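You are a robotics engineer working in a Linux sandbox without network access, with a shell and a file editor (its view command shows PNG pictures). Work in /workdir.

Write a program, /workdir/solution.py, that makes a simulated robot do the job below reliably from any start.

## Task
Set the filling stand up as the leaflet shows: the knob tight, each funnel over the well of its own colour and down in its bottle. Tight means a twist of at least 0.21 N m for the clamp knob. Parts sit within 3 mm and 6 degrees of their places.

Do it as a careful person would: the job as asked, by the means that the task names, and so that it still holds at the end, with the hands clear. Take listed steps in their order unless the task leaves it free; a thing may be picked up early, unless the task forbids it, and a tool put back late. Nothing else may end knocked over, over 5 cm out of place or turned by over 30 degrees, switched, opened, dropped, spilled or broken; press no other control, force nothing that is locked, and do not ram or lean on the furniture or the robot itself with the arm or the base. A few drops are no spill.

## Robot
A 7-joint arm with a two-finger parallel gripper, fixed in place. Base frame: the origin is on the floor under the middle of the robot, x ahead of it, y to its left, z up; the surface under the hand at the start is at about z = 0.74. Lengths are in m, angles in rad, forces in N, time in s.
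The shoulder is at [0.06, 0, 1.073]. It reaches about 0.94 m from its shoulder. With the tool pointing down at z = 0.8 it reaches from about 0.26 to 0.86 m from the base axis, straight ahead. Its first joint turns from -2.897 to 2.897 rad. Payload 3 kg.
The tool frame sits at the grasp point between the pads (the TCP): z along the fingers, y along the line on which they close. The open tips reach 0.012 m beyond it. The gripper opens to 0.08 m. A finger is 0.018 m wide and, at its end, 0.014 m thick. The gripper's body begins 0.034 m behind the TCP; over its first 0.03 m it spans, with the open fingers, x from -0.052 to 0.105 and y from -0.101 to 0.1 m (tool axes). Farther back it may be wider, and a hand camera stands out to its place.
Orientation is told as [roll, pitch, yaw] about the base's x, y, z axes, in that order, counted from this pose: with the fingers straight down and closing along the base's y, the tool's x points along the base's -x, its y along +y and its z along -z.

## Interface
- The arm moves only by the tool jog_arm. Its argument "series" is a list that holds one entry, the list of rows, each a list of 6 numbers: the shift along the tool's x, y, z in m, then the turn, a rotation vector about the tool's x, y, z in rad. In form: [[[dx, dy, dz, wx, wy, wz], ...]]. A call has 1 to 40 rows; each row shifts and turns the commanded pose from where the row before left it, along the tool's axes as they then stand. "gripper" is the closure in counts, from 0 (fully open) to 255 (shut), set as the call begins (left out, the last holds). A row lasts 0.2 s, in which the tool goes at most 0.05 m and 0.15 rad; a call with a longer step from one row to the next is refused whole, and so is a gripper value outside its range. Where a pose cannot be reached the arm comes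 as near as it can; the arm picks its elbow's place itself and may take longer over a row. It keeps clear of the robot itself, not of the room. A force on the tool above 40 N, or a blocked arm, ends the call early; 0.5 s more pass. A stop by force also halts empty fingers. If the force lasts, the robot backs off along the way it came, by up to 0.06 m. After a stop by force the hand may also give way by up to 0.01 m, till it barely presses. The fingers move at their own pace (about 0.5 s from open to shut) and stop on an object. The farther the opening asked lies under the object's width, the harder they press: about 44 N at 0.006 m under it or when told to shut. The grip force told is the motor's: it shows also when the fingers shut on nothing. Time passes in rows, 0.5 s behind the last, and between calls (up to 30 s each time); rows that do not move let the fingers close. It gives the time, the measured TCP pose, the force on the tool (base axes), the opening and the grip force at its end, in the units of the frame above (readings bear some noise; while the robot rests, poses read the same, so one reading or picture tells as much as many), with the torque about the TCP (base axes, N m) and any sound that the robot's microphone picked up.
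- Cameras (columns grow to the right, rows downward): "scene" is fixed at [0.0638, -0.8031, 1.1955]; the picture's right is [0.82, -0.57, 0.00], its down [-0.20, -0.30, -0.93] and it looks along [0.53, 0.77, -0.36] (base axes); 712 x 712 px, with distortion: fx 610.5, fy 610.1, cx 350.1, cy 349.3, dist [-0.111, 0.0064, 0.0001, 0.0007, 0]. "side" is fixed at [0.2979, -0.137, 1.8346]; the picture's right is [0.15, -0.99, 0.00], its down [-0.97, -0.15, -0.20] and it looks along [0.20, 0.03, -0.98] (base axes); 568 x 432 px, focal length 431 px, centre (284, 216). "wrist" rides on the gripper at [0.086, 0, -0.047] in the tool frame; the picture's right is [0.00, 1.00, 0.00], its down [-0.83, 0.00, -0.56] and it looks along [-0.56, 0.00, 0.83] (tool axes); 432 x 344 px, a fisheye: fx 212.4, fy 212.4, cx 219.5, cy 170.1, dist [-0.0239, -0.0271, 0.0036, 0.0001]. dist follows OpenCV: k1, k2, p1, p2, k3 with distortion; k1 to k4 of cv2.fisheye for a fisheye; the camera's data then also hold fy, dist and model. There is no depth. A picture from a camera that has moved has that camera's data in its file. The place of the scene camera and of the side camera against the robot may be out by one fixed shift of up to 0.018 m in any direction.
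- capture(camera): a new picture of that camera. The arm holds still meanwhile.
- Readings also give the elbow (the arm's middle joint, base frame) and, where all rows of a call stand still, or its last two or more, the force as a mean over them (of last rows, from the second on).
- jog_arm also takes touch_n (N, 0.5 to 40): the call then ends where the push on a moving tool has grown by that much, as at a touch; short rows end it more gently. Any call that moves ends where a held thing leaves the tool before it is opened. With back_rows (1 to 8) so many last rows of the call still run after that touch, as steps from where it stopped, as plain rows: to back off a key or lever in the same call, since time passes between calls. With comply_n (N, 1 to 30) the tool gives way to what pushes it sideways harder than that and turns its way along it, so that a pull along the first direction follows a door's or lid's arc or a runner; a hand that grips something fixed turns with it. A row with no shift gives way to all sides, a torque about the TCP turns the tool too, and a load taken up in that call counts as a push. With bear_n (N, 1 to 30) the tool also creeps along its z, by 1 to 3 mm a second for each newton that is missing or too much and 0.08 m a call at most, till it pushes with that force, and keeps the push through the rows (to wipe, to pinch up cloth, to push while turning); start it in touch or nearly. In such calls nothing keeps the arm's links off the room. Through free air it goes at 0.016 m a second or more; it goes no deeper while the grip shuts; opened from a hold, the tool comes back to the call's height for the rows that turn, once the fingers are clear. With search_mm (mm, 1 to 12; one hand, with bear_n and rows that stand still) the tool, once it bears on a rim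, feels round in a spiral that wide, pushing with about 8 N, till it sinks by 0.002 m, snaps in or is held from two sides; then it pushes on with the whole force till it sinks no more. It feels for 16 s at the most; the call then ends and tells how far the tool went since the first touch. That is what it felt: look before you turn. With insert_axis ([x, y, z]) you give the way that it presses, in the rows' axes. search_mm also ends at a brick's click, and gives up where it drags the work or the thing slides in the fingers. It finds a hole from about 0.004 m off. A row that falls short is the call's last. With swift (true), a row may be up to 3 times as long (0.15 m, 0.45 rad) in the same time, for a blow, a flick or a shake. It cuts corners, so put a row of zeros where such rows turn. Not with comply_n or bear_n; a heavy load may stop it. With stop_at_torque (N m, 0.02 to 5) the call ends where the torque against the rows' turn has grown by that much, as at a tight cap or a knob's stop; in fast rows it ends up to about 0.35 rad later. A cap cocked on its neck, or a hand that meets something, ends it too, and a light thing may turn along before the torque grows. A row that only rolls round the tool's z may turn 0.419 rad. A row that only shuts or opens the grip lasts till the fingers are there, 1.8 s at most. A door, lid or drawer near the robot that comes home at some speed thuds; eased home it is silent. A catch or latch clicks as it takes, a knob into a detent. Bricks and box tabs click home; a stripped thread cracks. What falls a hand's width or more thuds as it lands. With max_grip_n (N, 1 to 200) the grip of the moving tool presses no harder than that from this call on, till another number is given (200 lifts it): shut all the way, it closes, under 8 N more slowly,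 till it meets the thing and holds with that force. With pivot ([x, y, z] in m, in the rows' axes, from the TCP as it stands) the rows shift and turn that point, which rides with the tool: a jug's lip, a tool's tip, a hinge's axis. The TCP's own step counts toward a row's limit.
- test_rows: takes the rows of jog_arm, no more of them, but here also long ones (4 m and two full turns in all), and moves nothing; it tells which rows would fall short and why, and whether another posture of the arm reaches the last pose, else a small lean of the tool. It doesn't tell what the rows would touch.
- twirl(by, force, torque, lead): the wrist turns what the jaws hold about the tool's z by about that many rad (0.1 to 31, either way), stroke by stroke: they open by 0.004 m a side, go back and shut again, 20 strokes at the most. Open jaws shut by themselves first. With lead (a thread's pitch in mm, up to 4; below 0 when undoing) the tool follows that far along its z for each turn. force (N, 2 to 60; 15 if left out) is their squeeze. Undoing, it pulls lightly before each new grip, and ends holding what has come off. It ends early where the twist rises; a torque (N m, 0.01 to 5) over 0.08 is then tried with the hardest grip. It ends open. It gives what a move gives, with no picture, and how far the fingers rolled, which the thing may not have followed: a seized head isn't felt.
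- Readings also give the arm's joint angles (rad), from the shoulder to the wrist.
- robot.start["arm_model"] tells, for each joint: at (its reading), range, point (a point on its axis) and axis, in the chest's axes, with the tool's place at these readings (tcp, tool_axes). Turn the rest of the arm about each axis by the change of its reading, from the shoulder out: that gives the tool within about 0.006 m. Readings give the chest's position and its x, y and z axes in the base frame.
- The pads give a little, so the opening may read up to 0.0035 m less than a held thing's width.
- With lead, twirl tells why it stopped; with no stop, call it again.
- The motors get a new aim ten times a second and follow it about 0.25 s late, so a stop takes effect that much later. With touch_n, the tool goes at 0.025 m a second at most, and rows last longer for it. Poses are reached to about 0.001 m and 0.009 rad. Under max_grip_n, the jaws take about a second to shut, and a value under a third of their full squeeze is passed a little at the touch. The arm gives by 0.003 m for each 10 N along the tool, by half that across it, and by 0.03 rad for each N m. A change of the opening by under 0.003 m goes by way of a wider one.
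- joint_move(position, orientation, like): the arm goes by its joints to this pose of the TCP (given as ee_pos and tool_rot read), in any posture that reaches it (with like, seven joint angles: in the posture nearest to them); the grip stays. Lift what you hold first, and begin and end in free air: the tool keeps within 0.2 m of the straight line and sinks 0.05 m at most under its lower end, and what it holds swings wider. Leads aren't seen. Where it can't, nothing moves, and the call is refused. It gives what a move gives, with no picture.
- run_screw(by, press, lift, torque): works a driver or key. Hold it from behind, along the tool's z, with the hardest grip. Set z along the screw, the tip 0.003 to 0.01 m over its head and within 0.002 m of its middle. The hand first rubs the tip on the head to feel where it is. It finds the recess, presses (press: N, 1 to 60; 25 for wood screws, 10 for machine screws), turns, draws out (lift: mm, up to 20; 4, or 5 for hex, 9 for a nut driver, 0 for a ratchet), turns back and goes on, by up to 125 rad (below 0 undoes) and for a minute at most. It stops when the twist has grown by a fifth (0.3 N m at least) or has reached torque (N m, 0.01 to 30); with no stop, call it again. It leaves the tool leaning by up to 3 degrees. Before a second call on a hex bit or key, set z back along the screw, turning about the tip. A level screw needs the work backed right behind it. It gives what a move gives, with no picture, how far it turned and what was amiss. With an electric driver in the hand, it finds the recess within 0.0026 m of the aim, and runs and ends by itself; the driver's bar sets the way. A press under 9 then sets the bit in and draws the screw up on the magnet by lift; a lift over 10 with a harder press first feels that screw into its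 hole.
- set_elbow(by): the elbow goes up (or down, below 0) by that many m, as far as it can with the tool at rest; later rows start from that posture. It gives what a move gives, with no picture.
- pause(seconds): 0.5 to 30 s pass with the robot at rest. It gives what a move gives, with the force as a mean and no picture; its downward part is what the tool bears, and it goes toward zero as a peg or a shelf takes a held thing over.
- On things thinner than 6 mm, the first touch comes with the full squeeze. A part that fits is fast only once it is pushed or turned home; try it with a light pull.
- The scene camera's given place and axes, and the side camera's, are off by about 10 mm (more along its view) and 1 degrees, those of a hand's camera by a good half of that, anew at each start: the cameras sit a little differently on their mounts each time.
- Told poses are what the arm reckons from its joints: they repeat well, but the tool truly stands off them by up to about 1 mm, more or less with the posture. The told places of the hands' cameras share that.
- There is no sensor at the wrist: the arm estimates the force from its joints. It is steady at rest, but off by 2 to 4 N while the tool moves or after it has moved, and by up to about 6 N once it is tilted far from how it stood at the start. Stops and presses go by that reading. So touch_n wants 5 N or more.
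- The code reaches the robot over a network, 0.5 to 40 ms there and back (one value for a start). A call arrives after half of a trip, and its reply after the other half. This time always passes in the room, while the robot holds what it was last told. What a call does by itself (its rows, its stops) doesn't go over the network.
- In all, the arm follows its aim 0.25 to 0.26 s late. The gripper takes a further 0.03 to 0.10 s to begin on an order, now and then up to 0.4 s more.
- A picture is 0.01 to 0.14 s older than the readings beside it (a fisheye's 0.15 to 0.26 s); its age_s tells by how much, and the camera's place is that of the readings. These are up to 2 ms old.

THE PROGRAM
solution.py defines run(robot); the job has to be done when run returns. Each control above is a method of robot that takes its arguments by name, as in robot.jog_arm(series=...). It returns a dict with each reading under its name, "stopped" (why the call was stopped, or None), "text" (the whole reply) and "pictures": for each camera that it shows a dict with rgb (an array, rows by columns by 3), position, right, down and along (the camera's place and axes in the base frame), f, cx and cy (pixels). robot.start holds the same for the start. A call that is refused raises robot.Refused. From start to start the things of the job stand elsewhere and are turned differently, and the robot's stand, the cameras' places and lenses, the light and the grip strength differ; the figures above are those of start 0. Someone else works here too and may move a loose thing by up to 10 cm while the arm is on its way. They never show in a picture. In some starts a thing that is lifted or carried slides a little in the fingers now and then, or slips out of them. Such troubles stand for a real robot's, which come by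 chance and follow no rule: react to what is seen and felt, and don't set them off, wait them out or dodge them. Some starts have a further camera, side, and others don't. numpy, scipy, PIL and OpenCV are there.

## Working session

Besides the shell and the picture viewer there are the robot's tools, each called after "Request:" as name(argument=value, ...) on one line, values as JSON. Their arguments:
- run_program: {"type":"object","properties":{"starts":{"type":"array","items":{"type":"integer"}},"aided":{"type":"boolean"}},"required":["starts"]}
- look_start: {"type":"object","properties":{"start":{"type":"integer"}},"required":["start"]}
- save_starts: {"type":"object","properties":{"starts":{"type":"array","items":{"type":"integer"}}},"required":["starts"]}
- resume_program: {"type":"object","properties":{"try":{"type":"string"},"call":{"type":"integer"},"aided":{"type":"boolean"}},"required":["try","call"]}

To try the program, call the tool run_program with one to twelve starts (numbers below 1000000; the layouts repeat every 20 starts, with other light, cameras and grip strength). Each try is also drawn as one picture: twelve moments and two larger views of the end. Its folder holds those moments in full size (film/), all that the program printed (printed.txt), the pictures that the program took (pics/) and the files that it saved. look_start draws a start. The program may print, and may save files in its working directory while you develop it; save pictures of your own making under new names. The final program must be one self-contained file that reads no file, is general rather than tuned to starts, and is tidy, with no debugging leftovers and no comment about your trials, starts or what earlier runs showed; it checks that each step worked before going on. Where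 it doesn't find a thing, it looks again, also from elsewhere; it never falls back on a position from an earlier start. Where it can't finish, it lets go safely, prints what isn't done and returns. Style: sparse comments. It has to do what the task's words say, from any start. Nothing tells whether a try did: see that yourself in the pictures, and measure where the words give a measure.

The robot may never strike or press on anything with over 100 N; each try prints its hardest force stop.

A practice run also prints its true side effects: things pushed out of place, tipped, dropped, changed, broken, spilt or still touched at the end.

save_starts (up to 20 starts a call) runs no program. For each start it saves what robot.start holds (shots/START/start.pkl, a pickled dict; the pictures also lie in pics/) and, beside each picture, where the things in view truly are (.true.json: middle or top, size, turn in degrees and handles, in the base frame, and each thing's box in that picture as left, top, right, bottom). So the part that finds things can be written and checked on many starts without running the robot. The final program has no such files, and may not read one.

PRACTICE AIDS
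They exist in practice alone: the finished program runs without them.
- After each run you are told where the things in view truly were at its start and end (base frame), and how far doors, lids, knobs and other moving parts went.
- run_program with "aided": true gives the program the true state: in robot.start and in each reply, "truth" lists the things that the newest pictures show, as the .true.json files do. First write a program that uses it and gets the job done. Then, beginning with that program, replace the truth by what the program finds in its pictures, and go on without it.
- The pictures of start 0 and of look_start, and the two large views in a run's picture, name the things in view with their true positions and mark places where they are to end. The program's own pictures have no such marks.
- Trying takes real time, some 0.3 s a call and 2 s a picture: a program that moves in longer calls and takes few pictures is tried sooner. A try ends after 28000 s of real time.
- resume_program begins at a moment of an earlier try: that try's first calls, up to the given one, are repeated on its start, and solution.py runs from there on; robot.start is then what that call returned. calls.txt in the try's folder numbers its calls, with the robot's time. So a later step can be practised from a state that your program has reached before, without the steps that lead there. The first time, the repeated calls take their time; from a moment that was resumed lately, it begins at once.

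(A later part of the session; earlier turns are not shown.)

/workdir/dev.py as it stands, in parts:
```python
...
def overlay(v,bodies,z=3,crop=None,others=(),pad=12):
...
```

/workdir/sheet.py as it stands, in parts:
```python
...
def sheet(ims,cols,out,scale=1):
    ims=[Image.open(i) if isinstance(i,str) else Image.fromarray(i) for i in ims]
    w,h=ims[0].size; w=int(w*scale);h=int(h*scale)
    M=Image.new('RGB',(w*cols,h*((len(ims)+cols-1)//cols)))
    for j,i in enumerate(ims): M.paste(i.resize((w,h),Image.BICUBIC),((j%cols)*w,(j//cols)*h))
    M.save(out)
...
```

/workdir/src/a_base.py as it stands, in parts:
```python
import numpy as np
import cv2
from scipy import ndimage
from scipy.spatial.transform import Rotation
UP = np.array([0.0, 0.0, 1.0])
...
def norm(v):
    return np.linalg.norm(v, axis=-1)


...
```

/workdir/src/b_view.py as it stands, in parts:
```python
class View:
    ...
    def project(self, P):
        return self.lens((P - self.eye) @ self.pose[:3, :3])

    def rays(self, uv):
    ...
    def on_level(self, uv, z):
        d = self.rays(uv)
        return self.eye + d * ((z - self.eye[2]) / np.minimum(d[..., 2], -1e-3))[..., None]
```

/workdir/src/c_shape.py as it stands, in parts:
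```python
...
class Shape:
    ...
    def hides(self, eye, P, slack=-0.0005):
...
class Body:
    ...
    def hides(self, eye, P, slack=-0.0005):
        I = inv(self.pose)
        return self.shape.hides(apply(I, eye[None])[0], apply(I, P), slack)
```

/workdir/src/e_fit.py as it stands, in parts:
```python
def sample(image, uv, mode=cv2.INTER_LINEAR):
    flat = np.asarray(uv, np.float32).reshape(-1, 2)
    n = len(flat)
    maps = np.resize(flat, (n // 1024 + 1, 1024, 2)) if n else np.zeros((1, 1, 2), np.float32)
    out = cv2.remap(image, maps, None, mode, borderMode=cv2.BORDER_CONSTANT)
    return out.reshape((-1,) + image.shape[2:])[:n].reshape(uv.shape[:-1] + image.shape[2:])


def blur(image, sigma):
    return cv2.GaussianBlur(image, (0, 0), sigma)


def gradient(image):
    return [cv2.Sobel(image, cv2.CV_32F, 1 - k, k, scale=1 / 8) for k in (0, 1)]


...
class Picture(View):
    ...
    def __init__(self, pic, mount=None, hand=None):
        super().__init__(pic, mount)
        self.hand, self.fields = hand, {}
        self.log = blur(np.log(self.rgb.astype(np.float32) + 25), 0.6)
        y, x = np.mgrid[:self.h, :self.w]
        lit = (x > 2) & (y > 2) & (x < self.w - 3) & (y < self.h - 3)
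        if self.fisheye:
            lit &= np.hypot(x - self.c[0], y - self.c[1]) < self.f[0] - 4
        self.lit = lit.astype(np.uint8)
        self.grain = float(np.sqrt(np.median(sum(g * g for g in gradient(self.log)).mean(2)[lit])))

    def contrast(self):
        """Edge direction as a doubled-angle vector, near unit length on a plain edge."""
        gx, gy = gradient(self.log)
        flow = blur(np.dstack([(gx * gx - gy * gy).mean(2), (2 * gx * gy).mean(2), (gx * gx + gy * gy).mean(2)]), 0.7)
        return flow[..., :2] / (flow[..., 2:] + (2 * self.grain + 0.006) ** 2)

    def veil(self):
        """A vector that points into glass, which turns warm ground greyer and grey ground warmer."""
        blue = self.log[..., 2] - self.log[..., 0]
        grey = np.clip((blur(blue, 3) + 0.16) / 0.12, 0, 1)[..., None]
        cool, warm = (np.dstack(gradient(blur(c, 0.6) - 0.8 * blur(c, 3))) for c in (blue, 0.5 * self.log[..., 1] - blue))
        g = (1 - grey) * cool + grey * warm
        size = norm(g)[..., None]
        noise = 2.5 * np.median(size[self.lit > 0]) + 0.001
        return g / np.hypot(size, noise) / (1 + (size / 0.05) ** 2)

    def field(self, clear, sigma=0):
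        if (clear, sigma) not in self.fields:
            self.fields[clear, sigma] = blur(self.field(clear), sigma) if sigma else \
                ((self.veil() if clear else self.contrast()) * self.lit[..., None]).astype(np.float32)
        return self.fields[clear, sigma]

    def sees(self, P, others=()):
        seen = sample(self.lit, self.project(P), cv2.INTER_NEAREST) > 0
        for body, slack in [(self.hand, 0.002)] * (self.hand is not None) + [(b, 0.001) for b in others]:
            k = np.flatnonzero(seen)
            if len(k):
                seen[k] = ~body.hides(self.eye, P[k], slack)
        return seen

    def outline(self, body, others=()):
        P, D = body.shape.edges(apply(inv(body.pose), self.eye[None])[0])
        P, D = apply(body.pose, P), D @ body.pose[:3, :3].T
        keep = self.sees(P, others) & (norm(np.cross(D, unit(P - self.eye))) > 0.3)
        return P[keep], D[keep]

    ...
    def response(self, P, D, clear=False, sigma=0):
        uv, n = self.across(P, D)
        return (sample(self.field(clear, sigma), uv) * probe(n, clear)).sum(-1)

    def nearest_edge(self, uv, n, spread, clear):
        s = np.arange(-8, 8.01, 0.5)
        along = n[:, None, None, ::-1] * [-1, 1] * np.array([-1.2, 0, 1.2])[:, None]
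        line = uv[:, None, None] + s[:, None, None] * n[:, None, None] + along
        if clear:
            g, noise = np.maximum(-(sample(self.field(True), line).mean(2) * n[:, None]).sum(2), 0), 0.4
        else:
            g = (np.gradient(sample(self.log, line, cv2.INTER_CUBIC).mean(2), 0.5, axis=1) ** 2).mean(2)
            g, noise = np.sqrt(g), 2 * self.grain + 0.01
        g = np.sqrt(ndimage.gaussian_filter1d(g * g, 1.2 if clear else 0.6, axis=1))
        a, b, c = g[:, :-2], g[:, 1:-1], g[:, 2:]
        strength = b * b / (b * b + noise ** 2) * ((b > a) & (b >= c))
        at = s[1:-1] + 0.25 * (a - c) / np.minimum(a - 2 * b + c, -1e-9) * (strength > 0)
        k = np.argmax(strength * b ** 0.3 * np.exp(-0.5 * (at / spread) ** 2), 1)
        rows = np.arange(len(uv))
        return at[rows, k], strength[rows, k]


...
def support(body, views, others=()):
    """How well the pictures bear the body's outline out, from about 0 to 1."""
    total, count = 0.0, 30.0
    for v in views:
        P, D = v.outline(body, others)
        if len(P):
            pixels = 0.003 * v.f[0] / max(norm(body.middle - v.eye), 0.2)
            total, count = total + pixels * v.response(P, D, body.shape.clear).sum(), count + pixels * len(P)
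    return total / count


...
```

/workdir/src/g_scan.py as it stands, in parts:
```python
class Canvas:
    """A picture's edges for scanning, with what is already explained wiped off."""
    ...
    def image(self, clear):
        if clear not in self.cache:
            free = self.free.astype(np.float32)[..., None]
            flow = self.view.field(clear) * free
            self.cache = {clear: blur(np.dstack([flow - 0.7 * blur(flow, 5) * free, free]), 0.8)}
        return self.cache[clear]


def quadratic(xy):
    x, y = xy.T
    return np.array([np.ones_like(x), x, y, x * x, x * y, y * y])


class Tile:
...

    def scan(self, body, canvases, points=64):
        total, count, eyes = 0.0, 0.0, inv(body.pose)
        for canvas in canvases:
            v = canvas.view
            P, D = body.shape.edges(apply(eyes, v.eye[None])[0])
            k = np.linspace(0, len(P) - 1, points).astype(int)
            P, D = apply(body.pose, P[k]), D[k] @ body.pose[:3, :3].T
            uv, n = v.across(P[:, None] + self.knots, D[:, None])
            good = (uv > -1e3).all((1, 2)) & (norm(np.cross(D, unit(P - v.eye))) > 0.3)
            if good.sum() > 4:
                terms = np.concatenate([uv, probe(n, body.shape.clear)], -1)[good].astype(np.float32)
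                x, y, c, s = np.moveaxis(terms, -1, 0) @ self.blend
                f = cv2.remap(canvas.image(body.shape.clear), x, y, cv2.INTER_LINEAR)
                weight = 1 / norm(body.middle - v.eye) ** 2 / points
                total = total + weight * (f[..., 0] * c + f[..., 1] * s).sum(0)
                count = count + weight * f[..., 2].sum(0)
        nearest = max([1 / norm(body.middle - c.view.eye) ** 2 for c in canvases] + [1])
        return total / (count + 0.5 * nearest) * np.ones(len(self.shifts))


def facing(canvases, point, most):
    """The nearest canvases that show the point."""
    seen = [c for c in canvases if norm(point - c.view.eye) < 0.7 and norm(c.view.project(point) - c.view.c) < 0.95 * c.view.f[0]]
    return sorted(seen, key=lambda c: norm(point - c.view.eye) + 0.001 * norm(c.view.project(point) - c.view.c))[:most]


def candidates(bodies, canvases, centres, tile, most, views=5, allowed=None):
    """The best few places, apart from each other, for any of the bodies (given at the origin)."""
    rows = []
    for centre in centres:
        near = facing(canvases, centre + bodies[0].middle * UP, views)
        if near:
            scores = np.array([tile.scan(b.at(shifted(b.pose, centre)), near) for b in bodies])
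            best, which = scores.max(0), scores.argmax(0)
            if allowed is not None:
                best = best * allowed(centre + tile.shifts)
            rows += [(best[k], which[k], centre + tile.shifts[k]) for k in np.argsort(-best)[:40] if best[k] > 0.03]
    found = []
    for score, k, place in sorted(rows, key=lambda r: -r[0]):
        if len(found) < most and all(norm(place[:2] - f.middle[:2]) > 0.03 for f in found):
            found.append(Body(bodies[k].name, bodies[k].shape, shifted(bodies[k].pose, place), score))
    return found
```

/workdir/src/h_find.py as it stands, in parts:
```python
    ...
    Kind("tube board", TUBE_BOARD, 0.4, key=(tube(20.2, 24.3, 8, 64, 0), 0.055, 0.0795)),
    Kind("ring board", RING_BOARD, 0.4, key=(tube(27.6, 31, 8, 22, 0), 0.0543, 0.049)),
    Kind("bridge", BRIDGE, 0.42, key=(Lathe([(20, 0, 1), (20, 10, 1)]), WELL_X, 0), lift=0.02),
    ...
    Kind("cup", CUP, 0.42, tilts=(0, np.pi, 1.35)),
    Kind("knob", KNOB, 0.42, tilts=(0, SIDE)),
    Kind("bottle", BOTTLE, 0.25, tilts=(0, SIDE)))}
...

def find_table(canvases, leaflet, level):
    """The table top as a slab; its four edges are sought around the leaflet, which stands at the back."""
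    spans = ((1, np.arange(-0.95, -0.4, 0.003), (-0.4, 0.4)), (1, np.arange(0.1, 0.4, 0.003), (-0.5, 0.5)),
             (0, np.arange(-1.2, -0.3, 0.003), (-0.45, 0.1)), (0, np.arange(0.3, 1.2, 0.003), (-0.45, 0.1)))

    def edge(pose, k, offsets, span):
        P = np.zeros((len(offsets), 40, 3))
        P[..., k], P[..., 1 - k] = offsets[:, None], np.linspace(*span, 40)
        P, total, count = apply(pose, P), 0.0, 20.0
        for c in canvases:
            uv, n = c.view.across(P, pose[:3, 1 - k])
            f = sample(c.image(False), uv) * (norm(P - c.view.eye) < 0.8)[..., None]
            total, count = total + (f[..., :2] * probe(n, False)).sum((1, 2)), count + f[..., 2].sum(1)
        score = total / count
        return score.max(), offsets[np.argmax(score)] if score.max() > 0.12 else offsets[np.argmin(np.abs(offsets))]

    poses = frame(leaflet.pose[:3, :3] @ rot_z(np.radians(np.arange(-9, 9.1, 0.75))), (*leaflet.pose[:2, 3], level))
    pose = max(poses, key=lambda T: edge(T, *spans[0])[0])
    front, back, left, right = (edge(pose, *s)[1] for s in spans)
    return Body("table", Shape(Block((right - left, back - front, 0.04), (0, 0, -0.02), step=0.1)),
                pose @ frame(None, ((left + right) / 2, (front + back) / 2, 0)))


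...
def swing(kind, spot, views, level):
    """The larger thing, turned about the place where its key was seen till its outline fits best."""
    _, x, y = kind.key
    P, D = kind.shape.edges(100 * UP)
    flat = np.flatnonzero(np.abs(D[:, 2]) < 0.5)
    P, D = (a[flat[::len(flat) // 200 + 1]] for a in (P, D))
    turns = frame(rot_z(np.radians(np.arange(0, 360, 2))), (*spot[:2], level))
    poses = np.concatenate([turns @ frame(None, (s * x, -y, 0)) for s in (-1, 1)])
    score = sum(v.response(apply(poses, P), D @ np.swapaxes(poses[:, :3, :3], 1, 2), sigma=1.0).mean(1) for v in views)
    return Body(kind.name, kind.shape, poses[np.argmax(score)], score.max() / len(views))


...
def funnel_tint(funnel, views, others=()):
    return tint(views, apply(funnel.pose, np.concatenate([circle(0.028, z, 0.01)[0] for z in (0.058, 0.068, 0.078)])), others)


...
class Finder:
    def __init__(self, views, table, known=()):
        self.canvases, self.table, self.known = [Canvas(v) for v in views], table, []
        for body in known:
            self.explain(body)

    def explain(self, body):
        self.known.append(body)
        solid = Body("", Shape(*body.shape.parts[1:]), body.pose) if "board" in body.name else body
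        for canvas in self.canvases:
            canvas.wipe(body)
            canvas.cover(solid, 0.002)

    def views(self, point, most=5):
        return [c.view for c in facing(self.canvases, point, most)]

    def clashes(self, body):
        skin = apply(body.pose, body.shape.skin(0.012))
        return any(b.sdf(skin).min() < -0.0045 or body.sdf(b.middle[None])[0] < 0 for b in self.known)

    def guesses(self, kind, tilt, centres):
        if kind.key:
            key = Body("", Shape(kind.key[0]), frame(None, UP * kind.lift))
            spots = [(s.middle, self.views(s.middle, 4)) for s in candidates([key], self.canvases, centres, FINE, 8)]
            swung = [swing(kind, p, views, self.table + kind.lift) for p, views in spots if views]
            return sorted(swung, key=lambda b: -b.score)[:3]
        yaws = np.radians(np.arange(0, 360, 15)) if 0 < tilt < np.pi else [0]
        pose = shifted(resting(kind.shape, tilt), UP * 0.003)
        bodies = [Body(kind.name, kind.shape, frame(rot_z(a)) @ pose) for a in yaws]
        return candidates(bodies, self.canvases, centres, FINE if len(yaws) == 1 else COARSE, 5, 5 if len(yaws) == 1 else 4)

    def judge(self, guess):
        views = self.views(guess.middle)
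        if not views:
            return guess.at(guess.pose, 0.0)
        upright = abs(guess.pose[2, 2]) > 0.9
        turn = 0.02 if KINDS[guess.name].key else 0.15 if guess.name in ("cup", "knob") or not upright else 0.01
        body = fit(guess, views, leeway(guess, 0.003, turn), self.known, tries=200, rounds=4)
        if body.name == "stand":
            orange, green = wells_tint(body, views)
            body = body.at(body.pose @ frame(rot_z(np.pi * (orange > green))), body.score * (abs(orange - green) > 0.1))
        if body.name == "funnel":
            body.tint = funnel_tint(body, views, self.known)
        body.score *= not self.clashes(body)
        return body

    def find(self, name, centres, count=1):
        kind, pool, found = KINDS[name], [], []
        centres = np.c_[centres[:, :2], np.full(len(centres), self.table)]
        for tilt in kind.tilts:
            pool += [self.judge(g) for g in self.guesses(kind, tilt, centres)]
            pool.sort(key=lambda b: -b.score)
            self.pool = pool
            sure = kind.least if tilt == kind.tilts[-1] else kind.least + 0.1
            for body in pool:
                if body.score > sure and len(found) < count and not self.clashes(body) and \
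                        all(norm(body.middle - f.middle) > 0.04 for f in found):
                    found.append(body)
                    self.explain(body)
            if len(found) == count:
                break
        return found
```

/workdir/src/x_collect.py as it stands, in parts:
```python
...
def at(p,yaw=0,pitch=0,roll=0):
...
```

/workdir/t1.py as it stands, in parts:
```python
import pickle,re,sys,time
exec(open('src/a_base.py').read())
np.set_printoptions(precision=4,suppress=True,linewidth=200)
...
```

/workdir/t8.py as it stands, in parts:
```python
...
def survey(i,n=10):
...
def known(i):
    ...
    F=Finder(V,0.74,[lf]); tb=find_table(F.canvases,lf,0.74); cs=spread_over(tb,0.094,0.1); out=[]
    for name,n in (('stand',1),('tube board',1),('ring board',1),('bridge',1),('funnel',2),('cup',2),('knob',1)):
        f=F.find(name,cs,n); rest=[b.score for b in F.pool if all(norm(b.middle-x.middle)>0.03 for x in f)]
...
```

View /workdir/v/a.png

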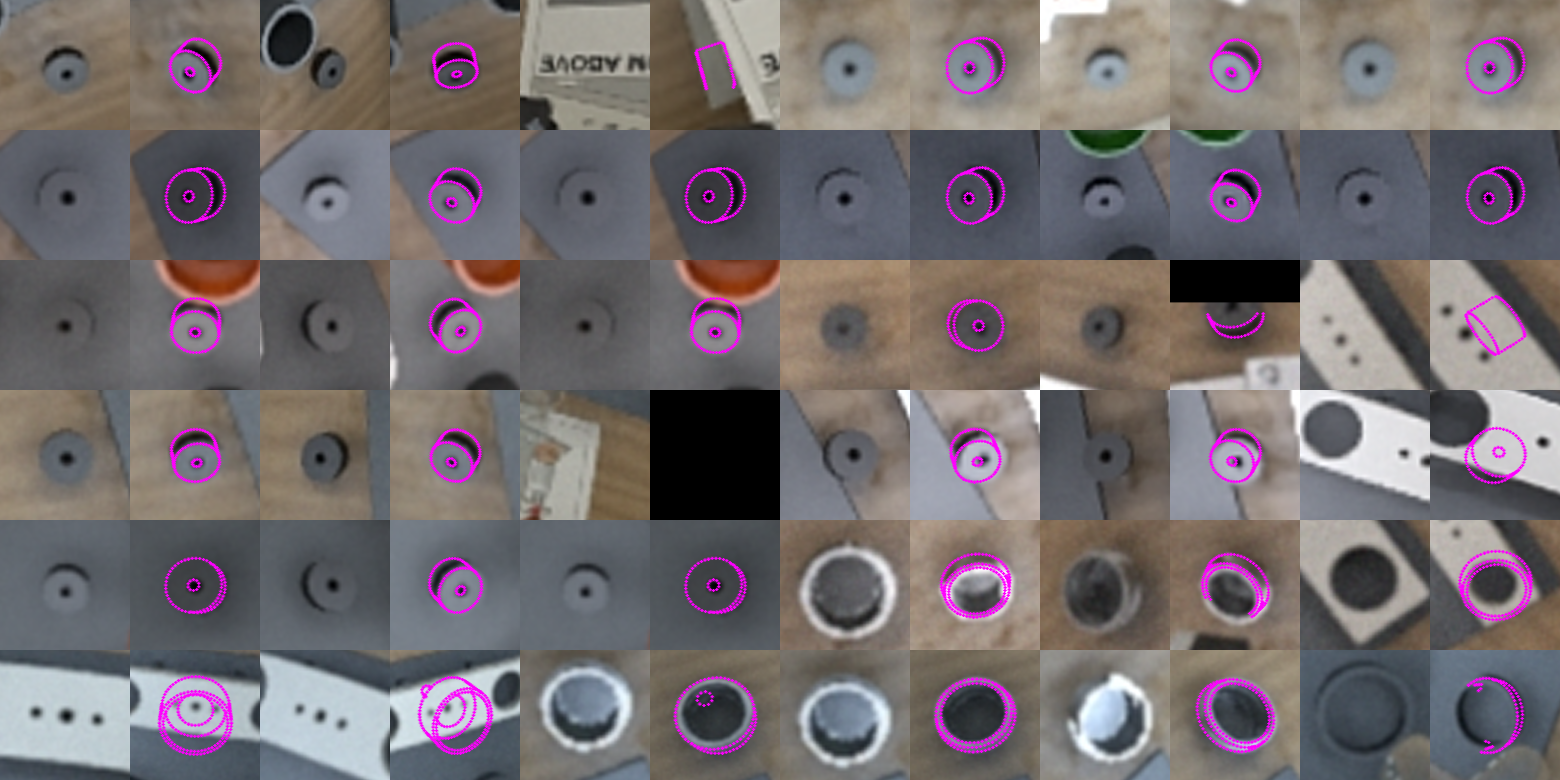

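```bash
cd /workdir && python3 - <<'E'
s=open('src/e_fit.py').read()
s=s.replace("self.lit = lit.astype(np.uint8)\n","self.lit = self.free = lit.astype(np.uint8)\n")
a=s.index('    def veil(self)'); b=s.index('    def sees(')
s=s[:a]+'''    def veil(self):
        """A vector that points into glass, which turns warm ground greyer and grey ground warmer."""
        blue = self.log[..., 2] - self.log[..., 0]
        free = cv2.erode(self.free, np.ones((3, 3))).astype(np.float32)

        def around(image, sigma):
            return blur(image * free, sigma) / (blur(free, sigma) + 1e-3)

        grey = np.clip((around(blue, 3) + VP[0]) / 0.1, 0, 1)
        gx, gy = ((1 - grey) * (a - VP[1] * around(a, 3)) + grey * (b - VP[1] * around(b, 3)) for a, b in
                  zip(gradient(blur(blue - VP[5] * self.log[..., 0], 0.6)), gradient(blur(0.5 * self.log[..., 1] - blue, 0.6))))
        size = np.hypot(gx, gy)
        noise = VP[2] * np.median(size[self.lit > 0]) + 0.0005
        gx, gy = (g * free / np.hypot(size, 2 * noise) / (1 + (size / 0.06) ** 2) for g in (gx, gy))
        xx, xy, yy = (VP[3] * around(m, VP[4]) for m in (gx * gx, gx * gy, gy * gy))
        xx, yy = xx + 0.35, yy + 0.35
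        return np.dstack([yy * gx - xy * gy, xx * gy - xy * gx]) / (xx * yy - xy * xy)[..., None] * 0.7

    def field(self, clear, sigma=0):
        if (clear, sigma) not in self.fields:
            self.fields[clear, sigma] = blur(self.field(clear), sigma) if sigma else \\
                (self.veil() if clear else self.contrast() * self.free[..., None]).astype(np.float32)
        return self.fields[clear, sigma]

'''+s[b:]
s=s.replace("def gradient(image)","VP = [0.14, 0.8, 1.5, 4.0, 8, 0.0]\n\n\ndef gradient(image)")
s=s.replace("        return at[rows, k], strength[rows, k]","        return at[rows, k], strength[rows, k] * sample(self.free, uv, cv2.INTER_NEAREST)")
s=s.replace('''            total, count = total + pixels * v.response(P, D, body.shape.clear).sum(), count + pixels * len(P)
''','''            total += pixels * v.response(P, D, body.shape.clear).sum()
            count += pixels * (0.3 + 0.7 * sample(v.free, v.project(P), cv2.INTER_NEAREST)).sum()
''')
a=s.index('    def sees(')
s=s[:a]+'''    def fresh(self):
        """A copy on which things that are already explained can be blotted out."""
        twin = copy.copy(self)
        twin.free, twin.fields = self.lit.copy(), {}
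        if self.hand is not None:
            twin.cover(self.hand)
        return twin

    def cover(self, body):
        uv = np.stack(np.meshgrid(np.arange(1, self.w, 3), np.arange(1, self.h, 3)), -1)
        far = self.eye + self.rays(uv).reshape(-1, 3) * (norm(body.middle - self.eye) + body.shape.reach)
        hidden = body.hides(self.eye, far, 0.002).reshape(uv.shape[:2]).astype(np.uint8)
        self.free[cv2.dilate(np.kron(hidden, np.ones((3, 3), np.uint8)), np.ones((3, 3)))[:self.h, :self.w] > 0] = 0
        self.fields = {}

    def wipe(self, body):
        P, D = self.outline(body)
        ends = np.stack([self.project(P + s * D) for s in (-0.0045, 0.0045)], 1)
        cv2.polylines(self.free, np.round(ends[(ends > -100).all((1, 2))]).astype(np.int32), False, 0, 4)
        self.fields = {}

    def canvas(self, clear):
        """The field with even streaks taken out, and beside it where it can be trusted."""
        if (clear, "canvas") not in self.fields:
            free, flow = self.free.astype(np.float32)[..., None], self.field(clear)
            self.fields[clear, "canvas"] = blur(np.dstack([flow - 0.7 * blur(flow, 5) * free, free]), 0.8)
        return self.fields[clear, "canvas"]

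'''+s[a:]
s=s.replace("self.rays(uv).reshape(-1, 3)","self.rays(uv).reshape(-1, 3)").replace("np.arange(1, self.w, 3), np.arange(1, self.h, 3)","np.arange(1, self.w + 1, 3), np.arange(1, self.h + 1, 3)")
open('src/e_fit.py','w').write(s)
s=open('src/a_base.py').read()
s=s.replace("import numpy as np\nimport cv2\n","import copy\n\nimport cv2\nimport numpy as np\n")
open('src/a_base.py','w').write(s)
s=open('src/g_scan.py').read()
s='\n\n'+s[s.index("def quadratic"):]
s=s.replace("        for canvas in canvases:\n            v = canvas.view\n","        for v in views:\n").replace("canvas.image(","v.canvas(").replace("c.view.","v.").replace("for c in canvases","for v in views").replace("seen = [c for","seen = [v for").replace("lambda c:","lambda v:")
s=s.replace("def candidates(bodies, canvases, centres, tile, most, views=5, allowed=None)","def candidates(bodies, views, centres, tile, most, eyes=5)").replace("* UP, views)","* UP, eyes)").replace("canvases","views")
s=s.replace("            if allowed is not None:\n                best = best * allowed(centre + tile.shifts)\n","")
open('src/g_scan.py','w').write(s)
s=open('src/h_find.py').read()
s=s.replace("for c in canvases:","for v in views:").replace("c.view.","v.").replace("c.image(","v.canvas(").replace("def find_table(canvases","def find_table(views")
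s=s.replace("[Canvas(v) for v in views]","[v.fresh() for v in views]").replace("for canvas in self.canvases:\n            canvas.wipe(body)\n            canvas.cover(solid, 0.002)","for v in self.canvases:\n            v.wipe(body)\n            v.cover(solid)")
s=s.replace("[c.view for c in facing(self.canvases, point, most)]","facing(self.canvases, point, most)")
s=s.replace('RING_BOARD, 0.4,','RING_BOARD, 0.36,').replace('KNOB, 0.42','KNOB, 0.28')
s=s.replace('''        for tilt in kind.tilts:
''','''        if name == "funnel":
            centres = self.vivid(centres)
        for tilt in kind.tilts:
''')
s=s.replace('''    def guesses(''','''    def vivid(self, centres):
        """The places near which something strongly green or orange is still unexplained."""
        votes = np.zeros(len(centres))
        for v in self.canvases:
            red = v.log[..., 0] - v.log[..., 1]
            y, x = np.nonzero(cv2.erode(((red < -0.12) | (red > 0.38)) * v.free, np.ones((2, 2))))
            P = v.on_level(np.c_[x, y][::len(x) // 2000 + 1], self.table + 0.04)
            votes += (np.abs(P[:, None, :2] - centres[:, :2]).max(2) < 0.08).sum(0) > 5
        return centres[votes >= min(2, len(self.canvases))]

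    def guesses(''')
s=s.replace('''            body.tint = funnel_tint(body, views, self.known)
''','''            body.tint = funnel_tint(body, views, self.known)
            body.score *= not -0.15 < body.tint < 0.04
''')
s=s.replace("b.sdf(skin).min() < -0.0045 or","b.sdf(skin).min() < -0.006 or")
open('src/h_find.py','w').write(s)
s=open('t8.py').read()
s=s.replace("('ring board',1),('bridge',1)","('bridge',1),('ring board',1)").replace(">0.005]",">0.007]")
open('t8.py','w').write(s)
E
export OMP_NUM_THREADS=1 OPENBLAS_NUM_THREADS=1; (python3 t8.py $(seq 0 9) > v/o1.txt & python3 t8.py $(seq 10 19) > v/o2.txt; wait; cat v/o1.txt v/o2.txt)
```

```text
0 14s stan 0.76 (0.00); tube 0.68 (0.27); brid 0.86 (0.28); ring 0.65 (0.23); funn 0.82 | funn 0.78 (0.00); cup 0.70 | cup 0.69 (0.30); knob 0.47 (0.35)
1 15s stan 0.75 (0.26); tube 0.72 (0.35); brid 0.86 (0.23); ring 0.65 (0.21); funn 0.81 | funn 0.57 (0.35); cup 0.81 | cup 0.75 (0.22); knob 0.47 (0.31)
2 16s stan 0.73 (0.31); tube 0.65 (0.33); brid 0.85 (0.22); ring 0.62 (0.27); funn 0.60 | funn 0.55 (0.26); cup 0.83 | cup 0.76 (0.27); knob 0.59 (0.23)
3 13s stan 0.73 (0.31); tube 0.65 (0.31); brid 0.82 (0.30); ring 0.46 (0.25); funn 0.68 | funn 0.66 (0.00); cup 0.84 | cup 0.74 [ 0 -1  8] t5/0 (0.40); knob 0.48 (0.32)
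4 19s stan 0.72 (0.00); tube 0.64 (0.33); brid 0.85 (0.25); ring 0.55 (0.26); funn 0.67 | funn 0.62 (0.00); cup 0.79 | cup 0.65 (0.24); knob 0.40 (0.27)
5 28s stan 0.76 (0.00); tube 0.75 (0.34); brid 0.87 (0.23); ring 0.65 (0.00); funn 0.75 | funn 0.70 (0.00); cup 0.82 | cup 0.69 (0.35); knob 0.46 [289 511   1] t102/0 (0.40)
6 17s stan 0.78 (0.34); tube 0.43 (0.26); brid 0.85 (0.36); ring 0.59 (0.27); funn 0.52 | funn 0.45 (0.21); cup 0.77 | cup 0.65 (0.30); knob 0.61 (0.30)
7 14s stan 0.77 (0.00); tube 0.72 (0.21); brid 0.85 (0.24); ring 0.65 (0.23); funn 0.74 | funn 0.73 (0.00); cup 0.76 | cup 0.72 (0.42); knob 0.39 [-194   81  -17] t2/0 (0.35)
8 22s stan 0.73 (0.00); tube 0.73 (0.39); brid 0.86 (0.37); ring 0.52 (0.23); funn 0.75 | funn 0.73 (0.00); cup 0.79 | cup 0.78 (0.15); knob 0.38 [-162  201   -1] t84/0 (0.37)
9 19s stan 0.74 (0.00); tube 0.65 (0.00); brid 0.84 (0.30); ring 0.63 (0.24); funn 0.73 | funn 0.70 (0.00); cup 0.76 | cup 0.73 (0.20); knob 0.54 (0.24)
10 13s stan 0.76 (0.00); tube 0.63 (0.32); brid 0.85 (0.31); ring 0.63 (0.26); funn 0.75 | funn 0.58 (0.00); cup 0.80 | cup 0.77 (0.47); knob 0.68 (0.26)
11 21s stan 0.73 (0.29); tube 0.69 (0.23); brid 0.86 (0.37); ring 0.59 (0.18); funn 0.77 | funn 0.65 (0.00); cup 0.74 | cup 0.71 (0.28); knob 0.46 [ 140 -228    8] t104/0 (0.38)
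12 14s stan 0.73 (0.00); tube 0.62 (0.36); brid 0.85 (0.25); ring 0.54 (0.22); funn 0.66 | funn 0.58 (0.00); cup 0.78 | cup 0.67 (0.27); knob 0.51 (0.30)
13 13s stan 0.73 (0.00); tube 0.70 (0.27); brid 0.86 (0.25); ring 0.62 (0.38); funn 0.72 | funn 0.67 (0.00); cup 0.81 | cup 0.78 (0.27); knob 0.39 (0.33)
14 23s stan 0.73 (0.00); tube 0.69 (0.37); brid 0.81 (0.25); ring 0.64 (0.28); funn 0.69 | funn 0.54 (0.27); cup 0.80 | cup 0.63 (0.18); knob 0.45 (0.33)
15 20s stan 0.76 (0.34); tube 0.72 (0.41); brid 0.86 (0.23); ring 0.65 (0.28); funn 0.74 | funn 0.69 (0.00); cup 0.81 | cup 0.76 (0.28); knob 0.44 (0.26)
16 14s stan 0.73 (0.00); tube 0.67 (0.23); brid 0.85 (0.37); ring 0.58 (0.25); funn 0.58 | funn 0.52 (0.00); cup 0.77 | cup 0.63 (0.31); knob 0.44 (0.24)
17 14s stan 0.77 (0.00); tube 0.69 (0.23); brid 0.86 (0.24); ring 0.67 (0.22); funn 0.77 | funn 0.70 (0.00); cup 0.73 | cup 0.65 (0.31); knob 0.55 (0.27)
18 21s stan 0.78 (0.00); tube 0.67 (0.26); brid 0.86 (0.32); ring 0.62 (0.22); funn 0.71 | funn 0.70 (0.00); cup 0.82 | cup 0.74 (0.50); knob 0.49 [346 421   1] t93/0 (0.37)
19 22s stan 0.74 (0.00); tube 0.67 (0.37); brid 0.86 (0.24); ring 0.61 (0.26); funn 0.70 | funn 0.45 (0.26); cup 0.80 | cup 0.55 (0.17); knob 0.63 (0.27)
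```

```bash
cd /workdir && cat > t10.py <<'E'
from t8 import *
ims=[]
for i in (6,19,3):
    T,V,cs=survey(i); K,tb=known(i); b=[k for k in K if k.name=='tube board'][0]
    for v in facing(V,b.middle,3): ims.append(overlay(v,[k for k in K if norm(k.middle-b.middle)<0.2 and k.name!='stand'],3,520,others=K))
sheet(ims,3,'v/a.png',1.0)
E
python3 t10.py
```

```text
(no output)
```

View /workdir/v/a.png

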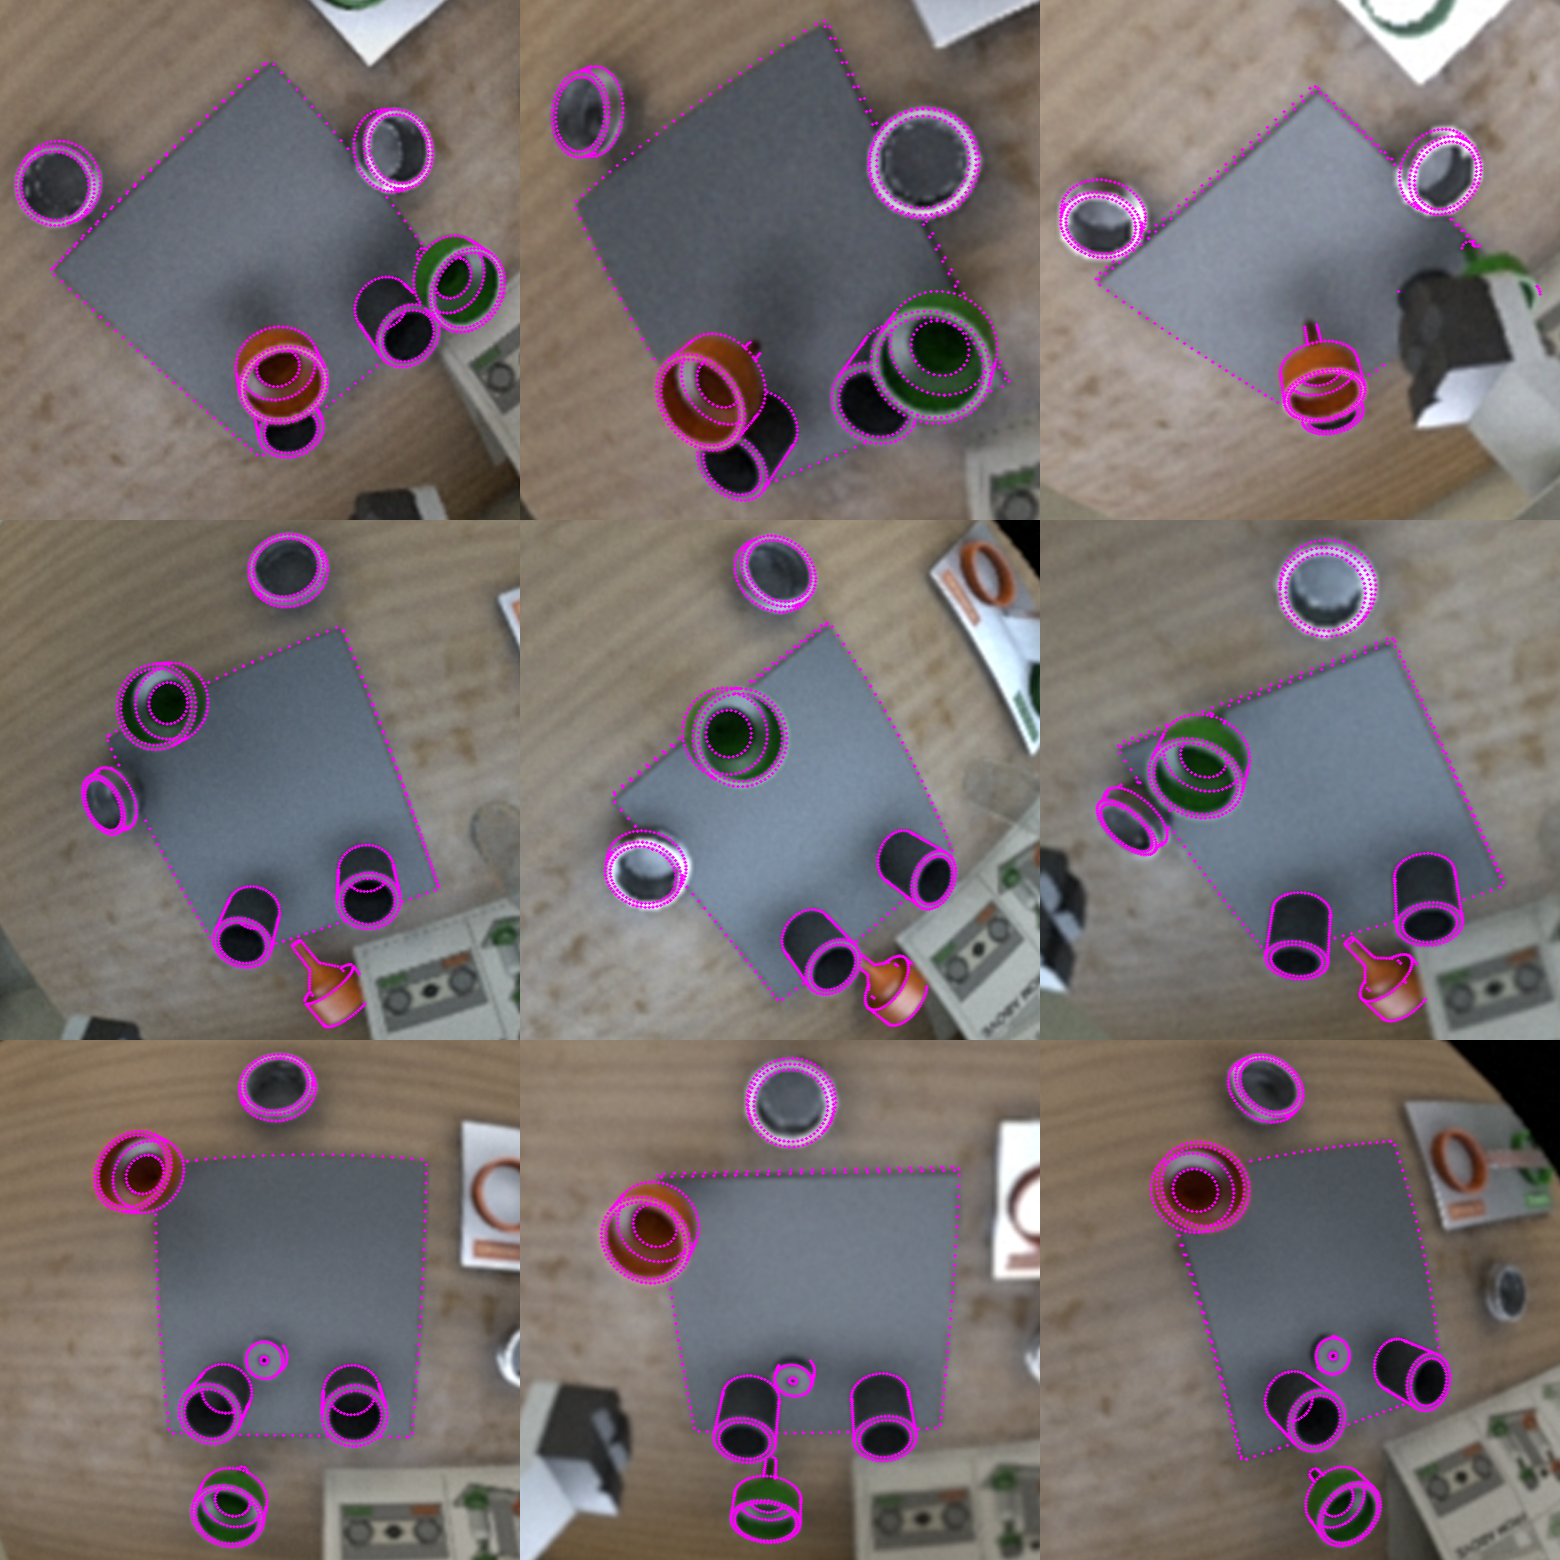

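```bash
cd /workdir && ls && wc -l src/*
```

```text
dev.py
pics
run1.py
run2.py
run3.py
run4.py
runs
sheet.py
shots
solution.py
src
start0
t1.py
t10.py
t11.py
t2.py
t3.py
t4.py
t5.py
t6.py
t7.py
t8.py
t9.py
v
  137 src/a_base.py
   59 src/b_view.py
  184 src/c_shape.py
   40 src/d_models.py
  215 src/e_fit.py
   44 src/f_calib.py
   55 src/g_scan.py
  178 src/h_find.py
   38 src/x_collect.py
  950 total
```

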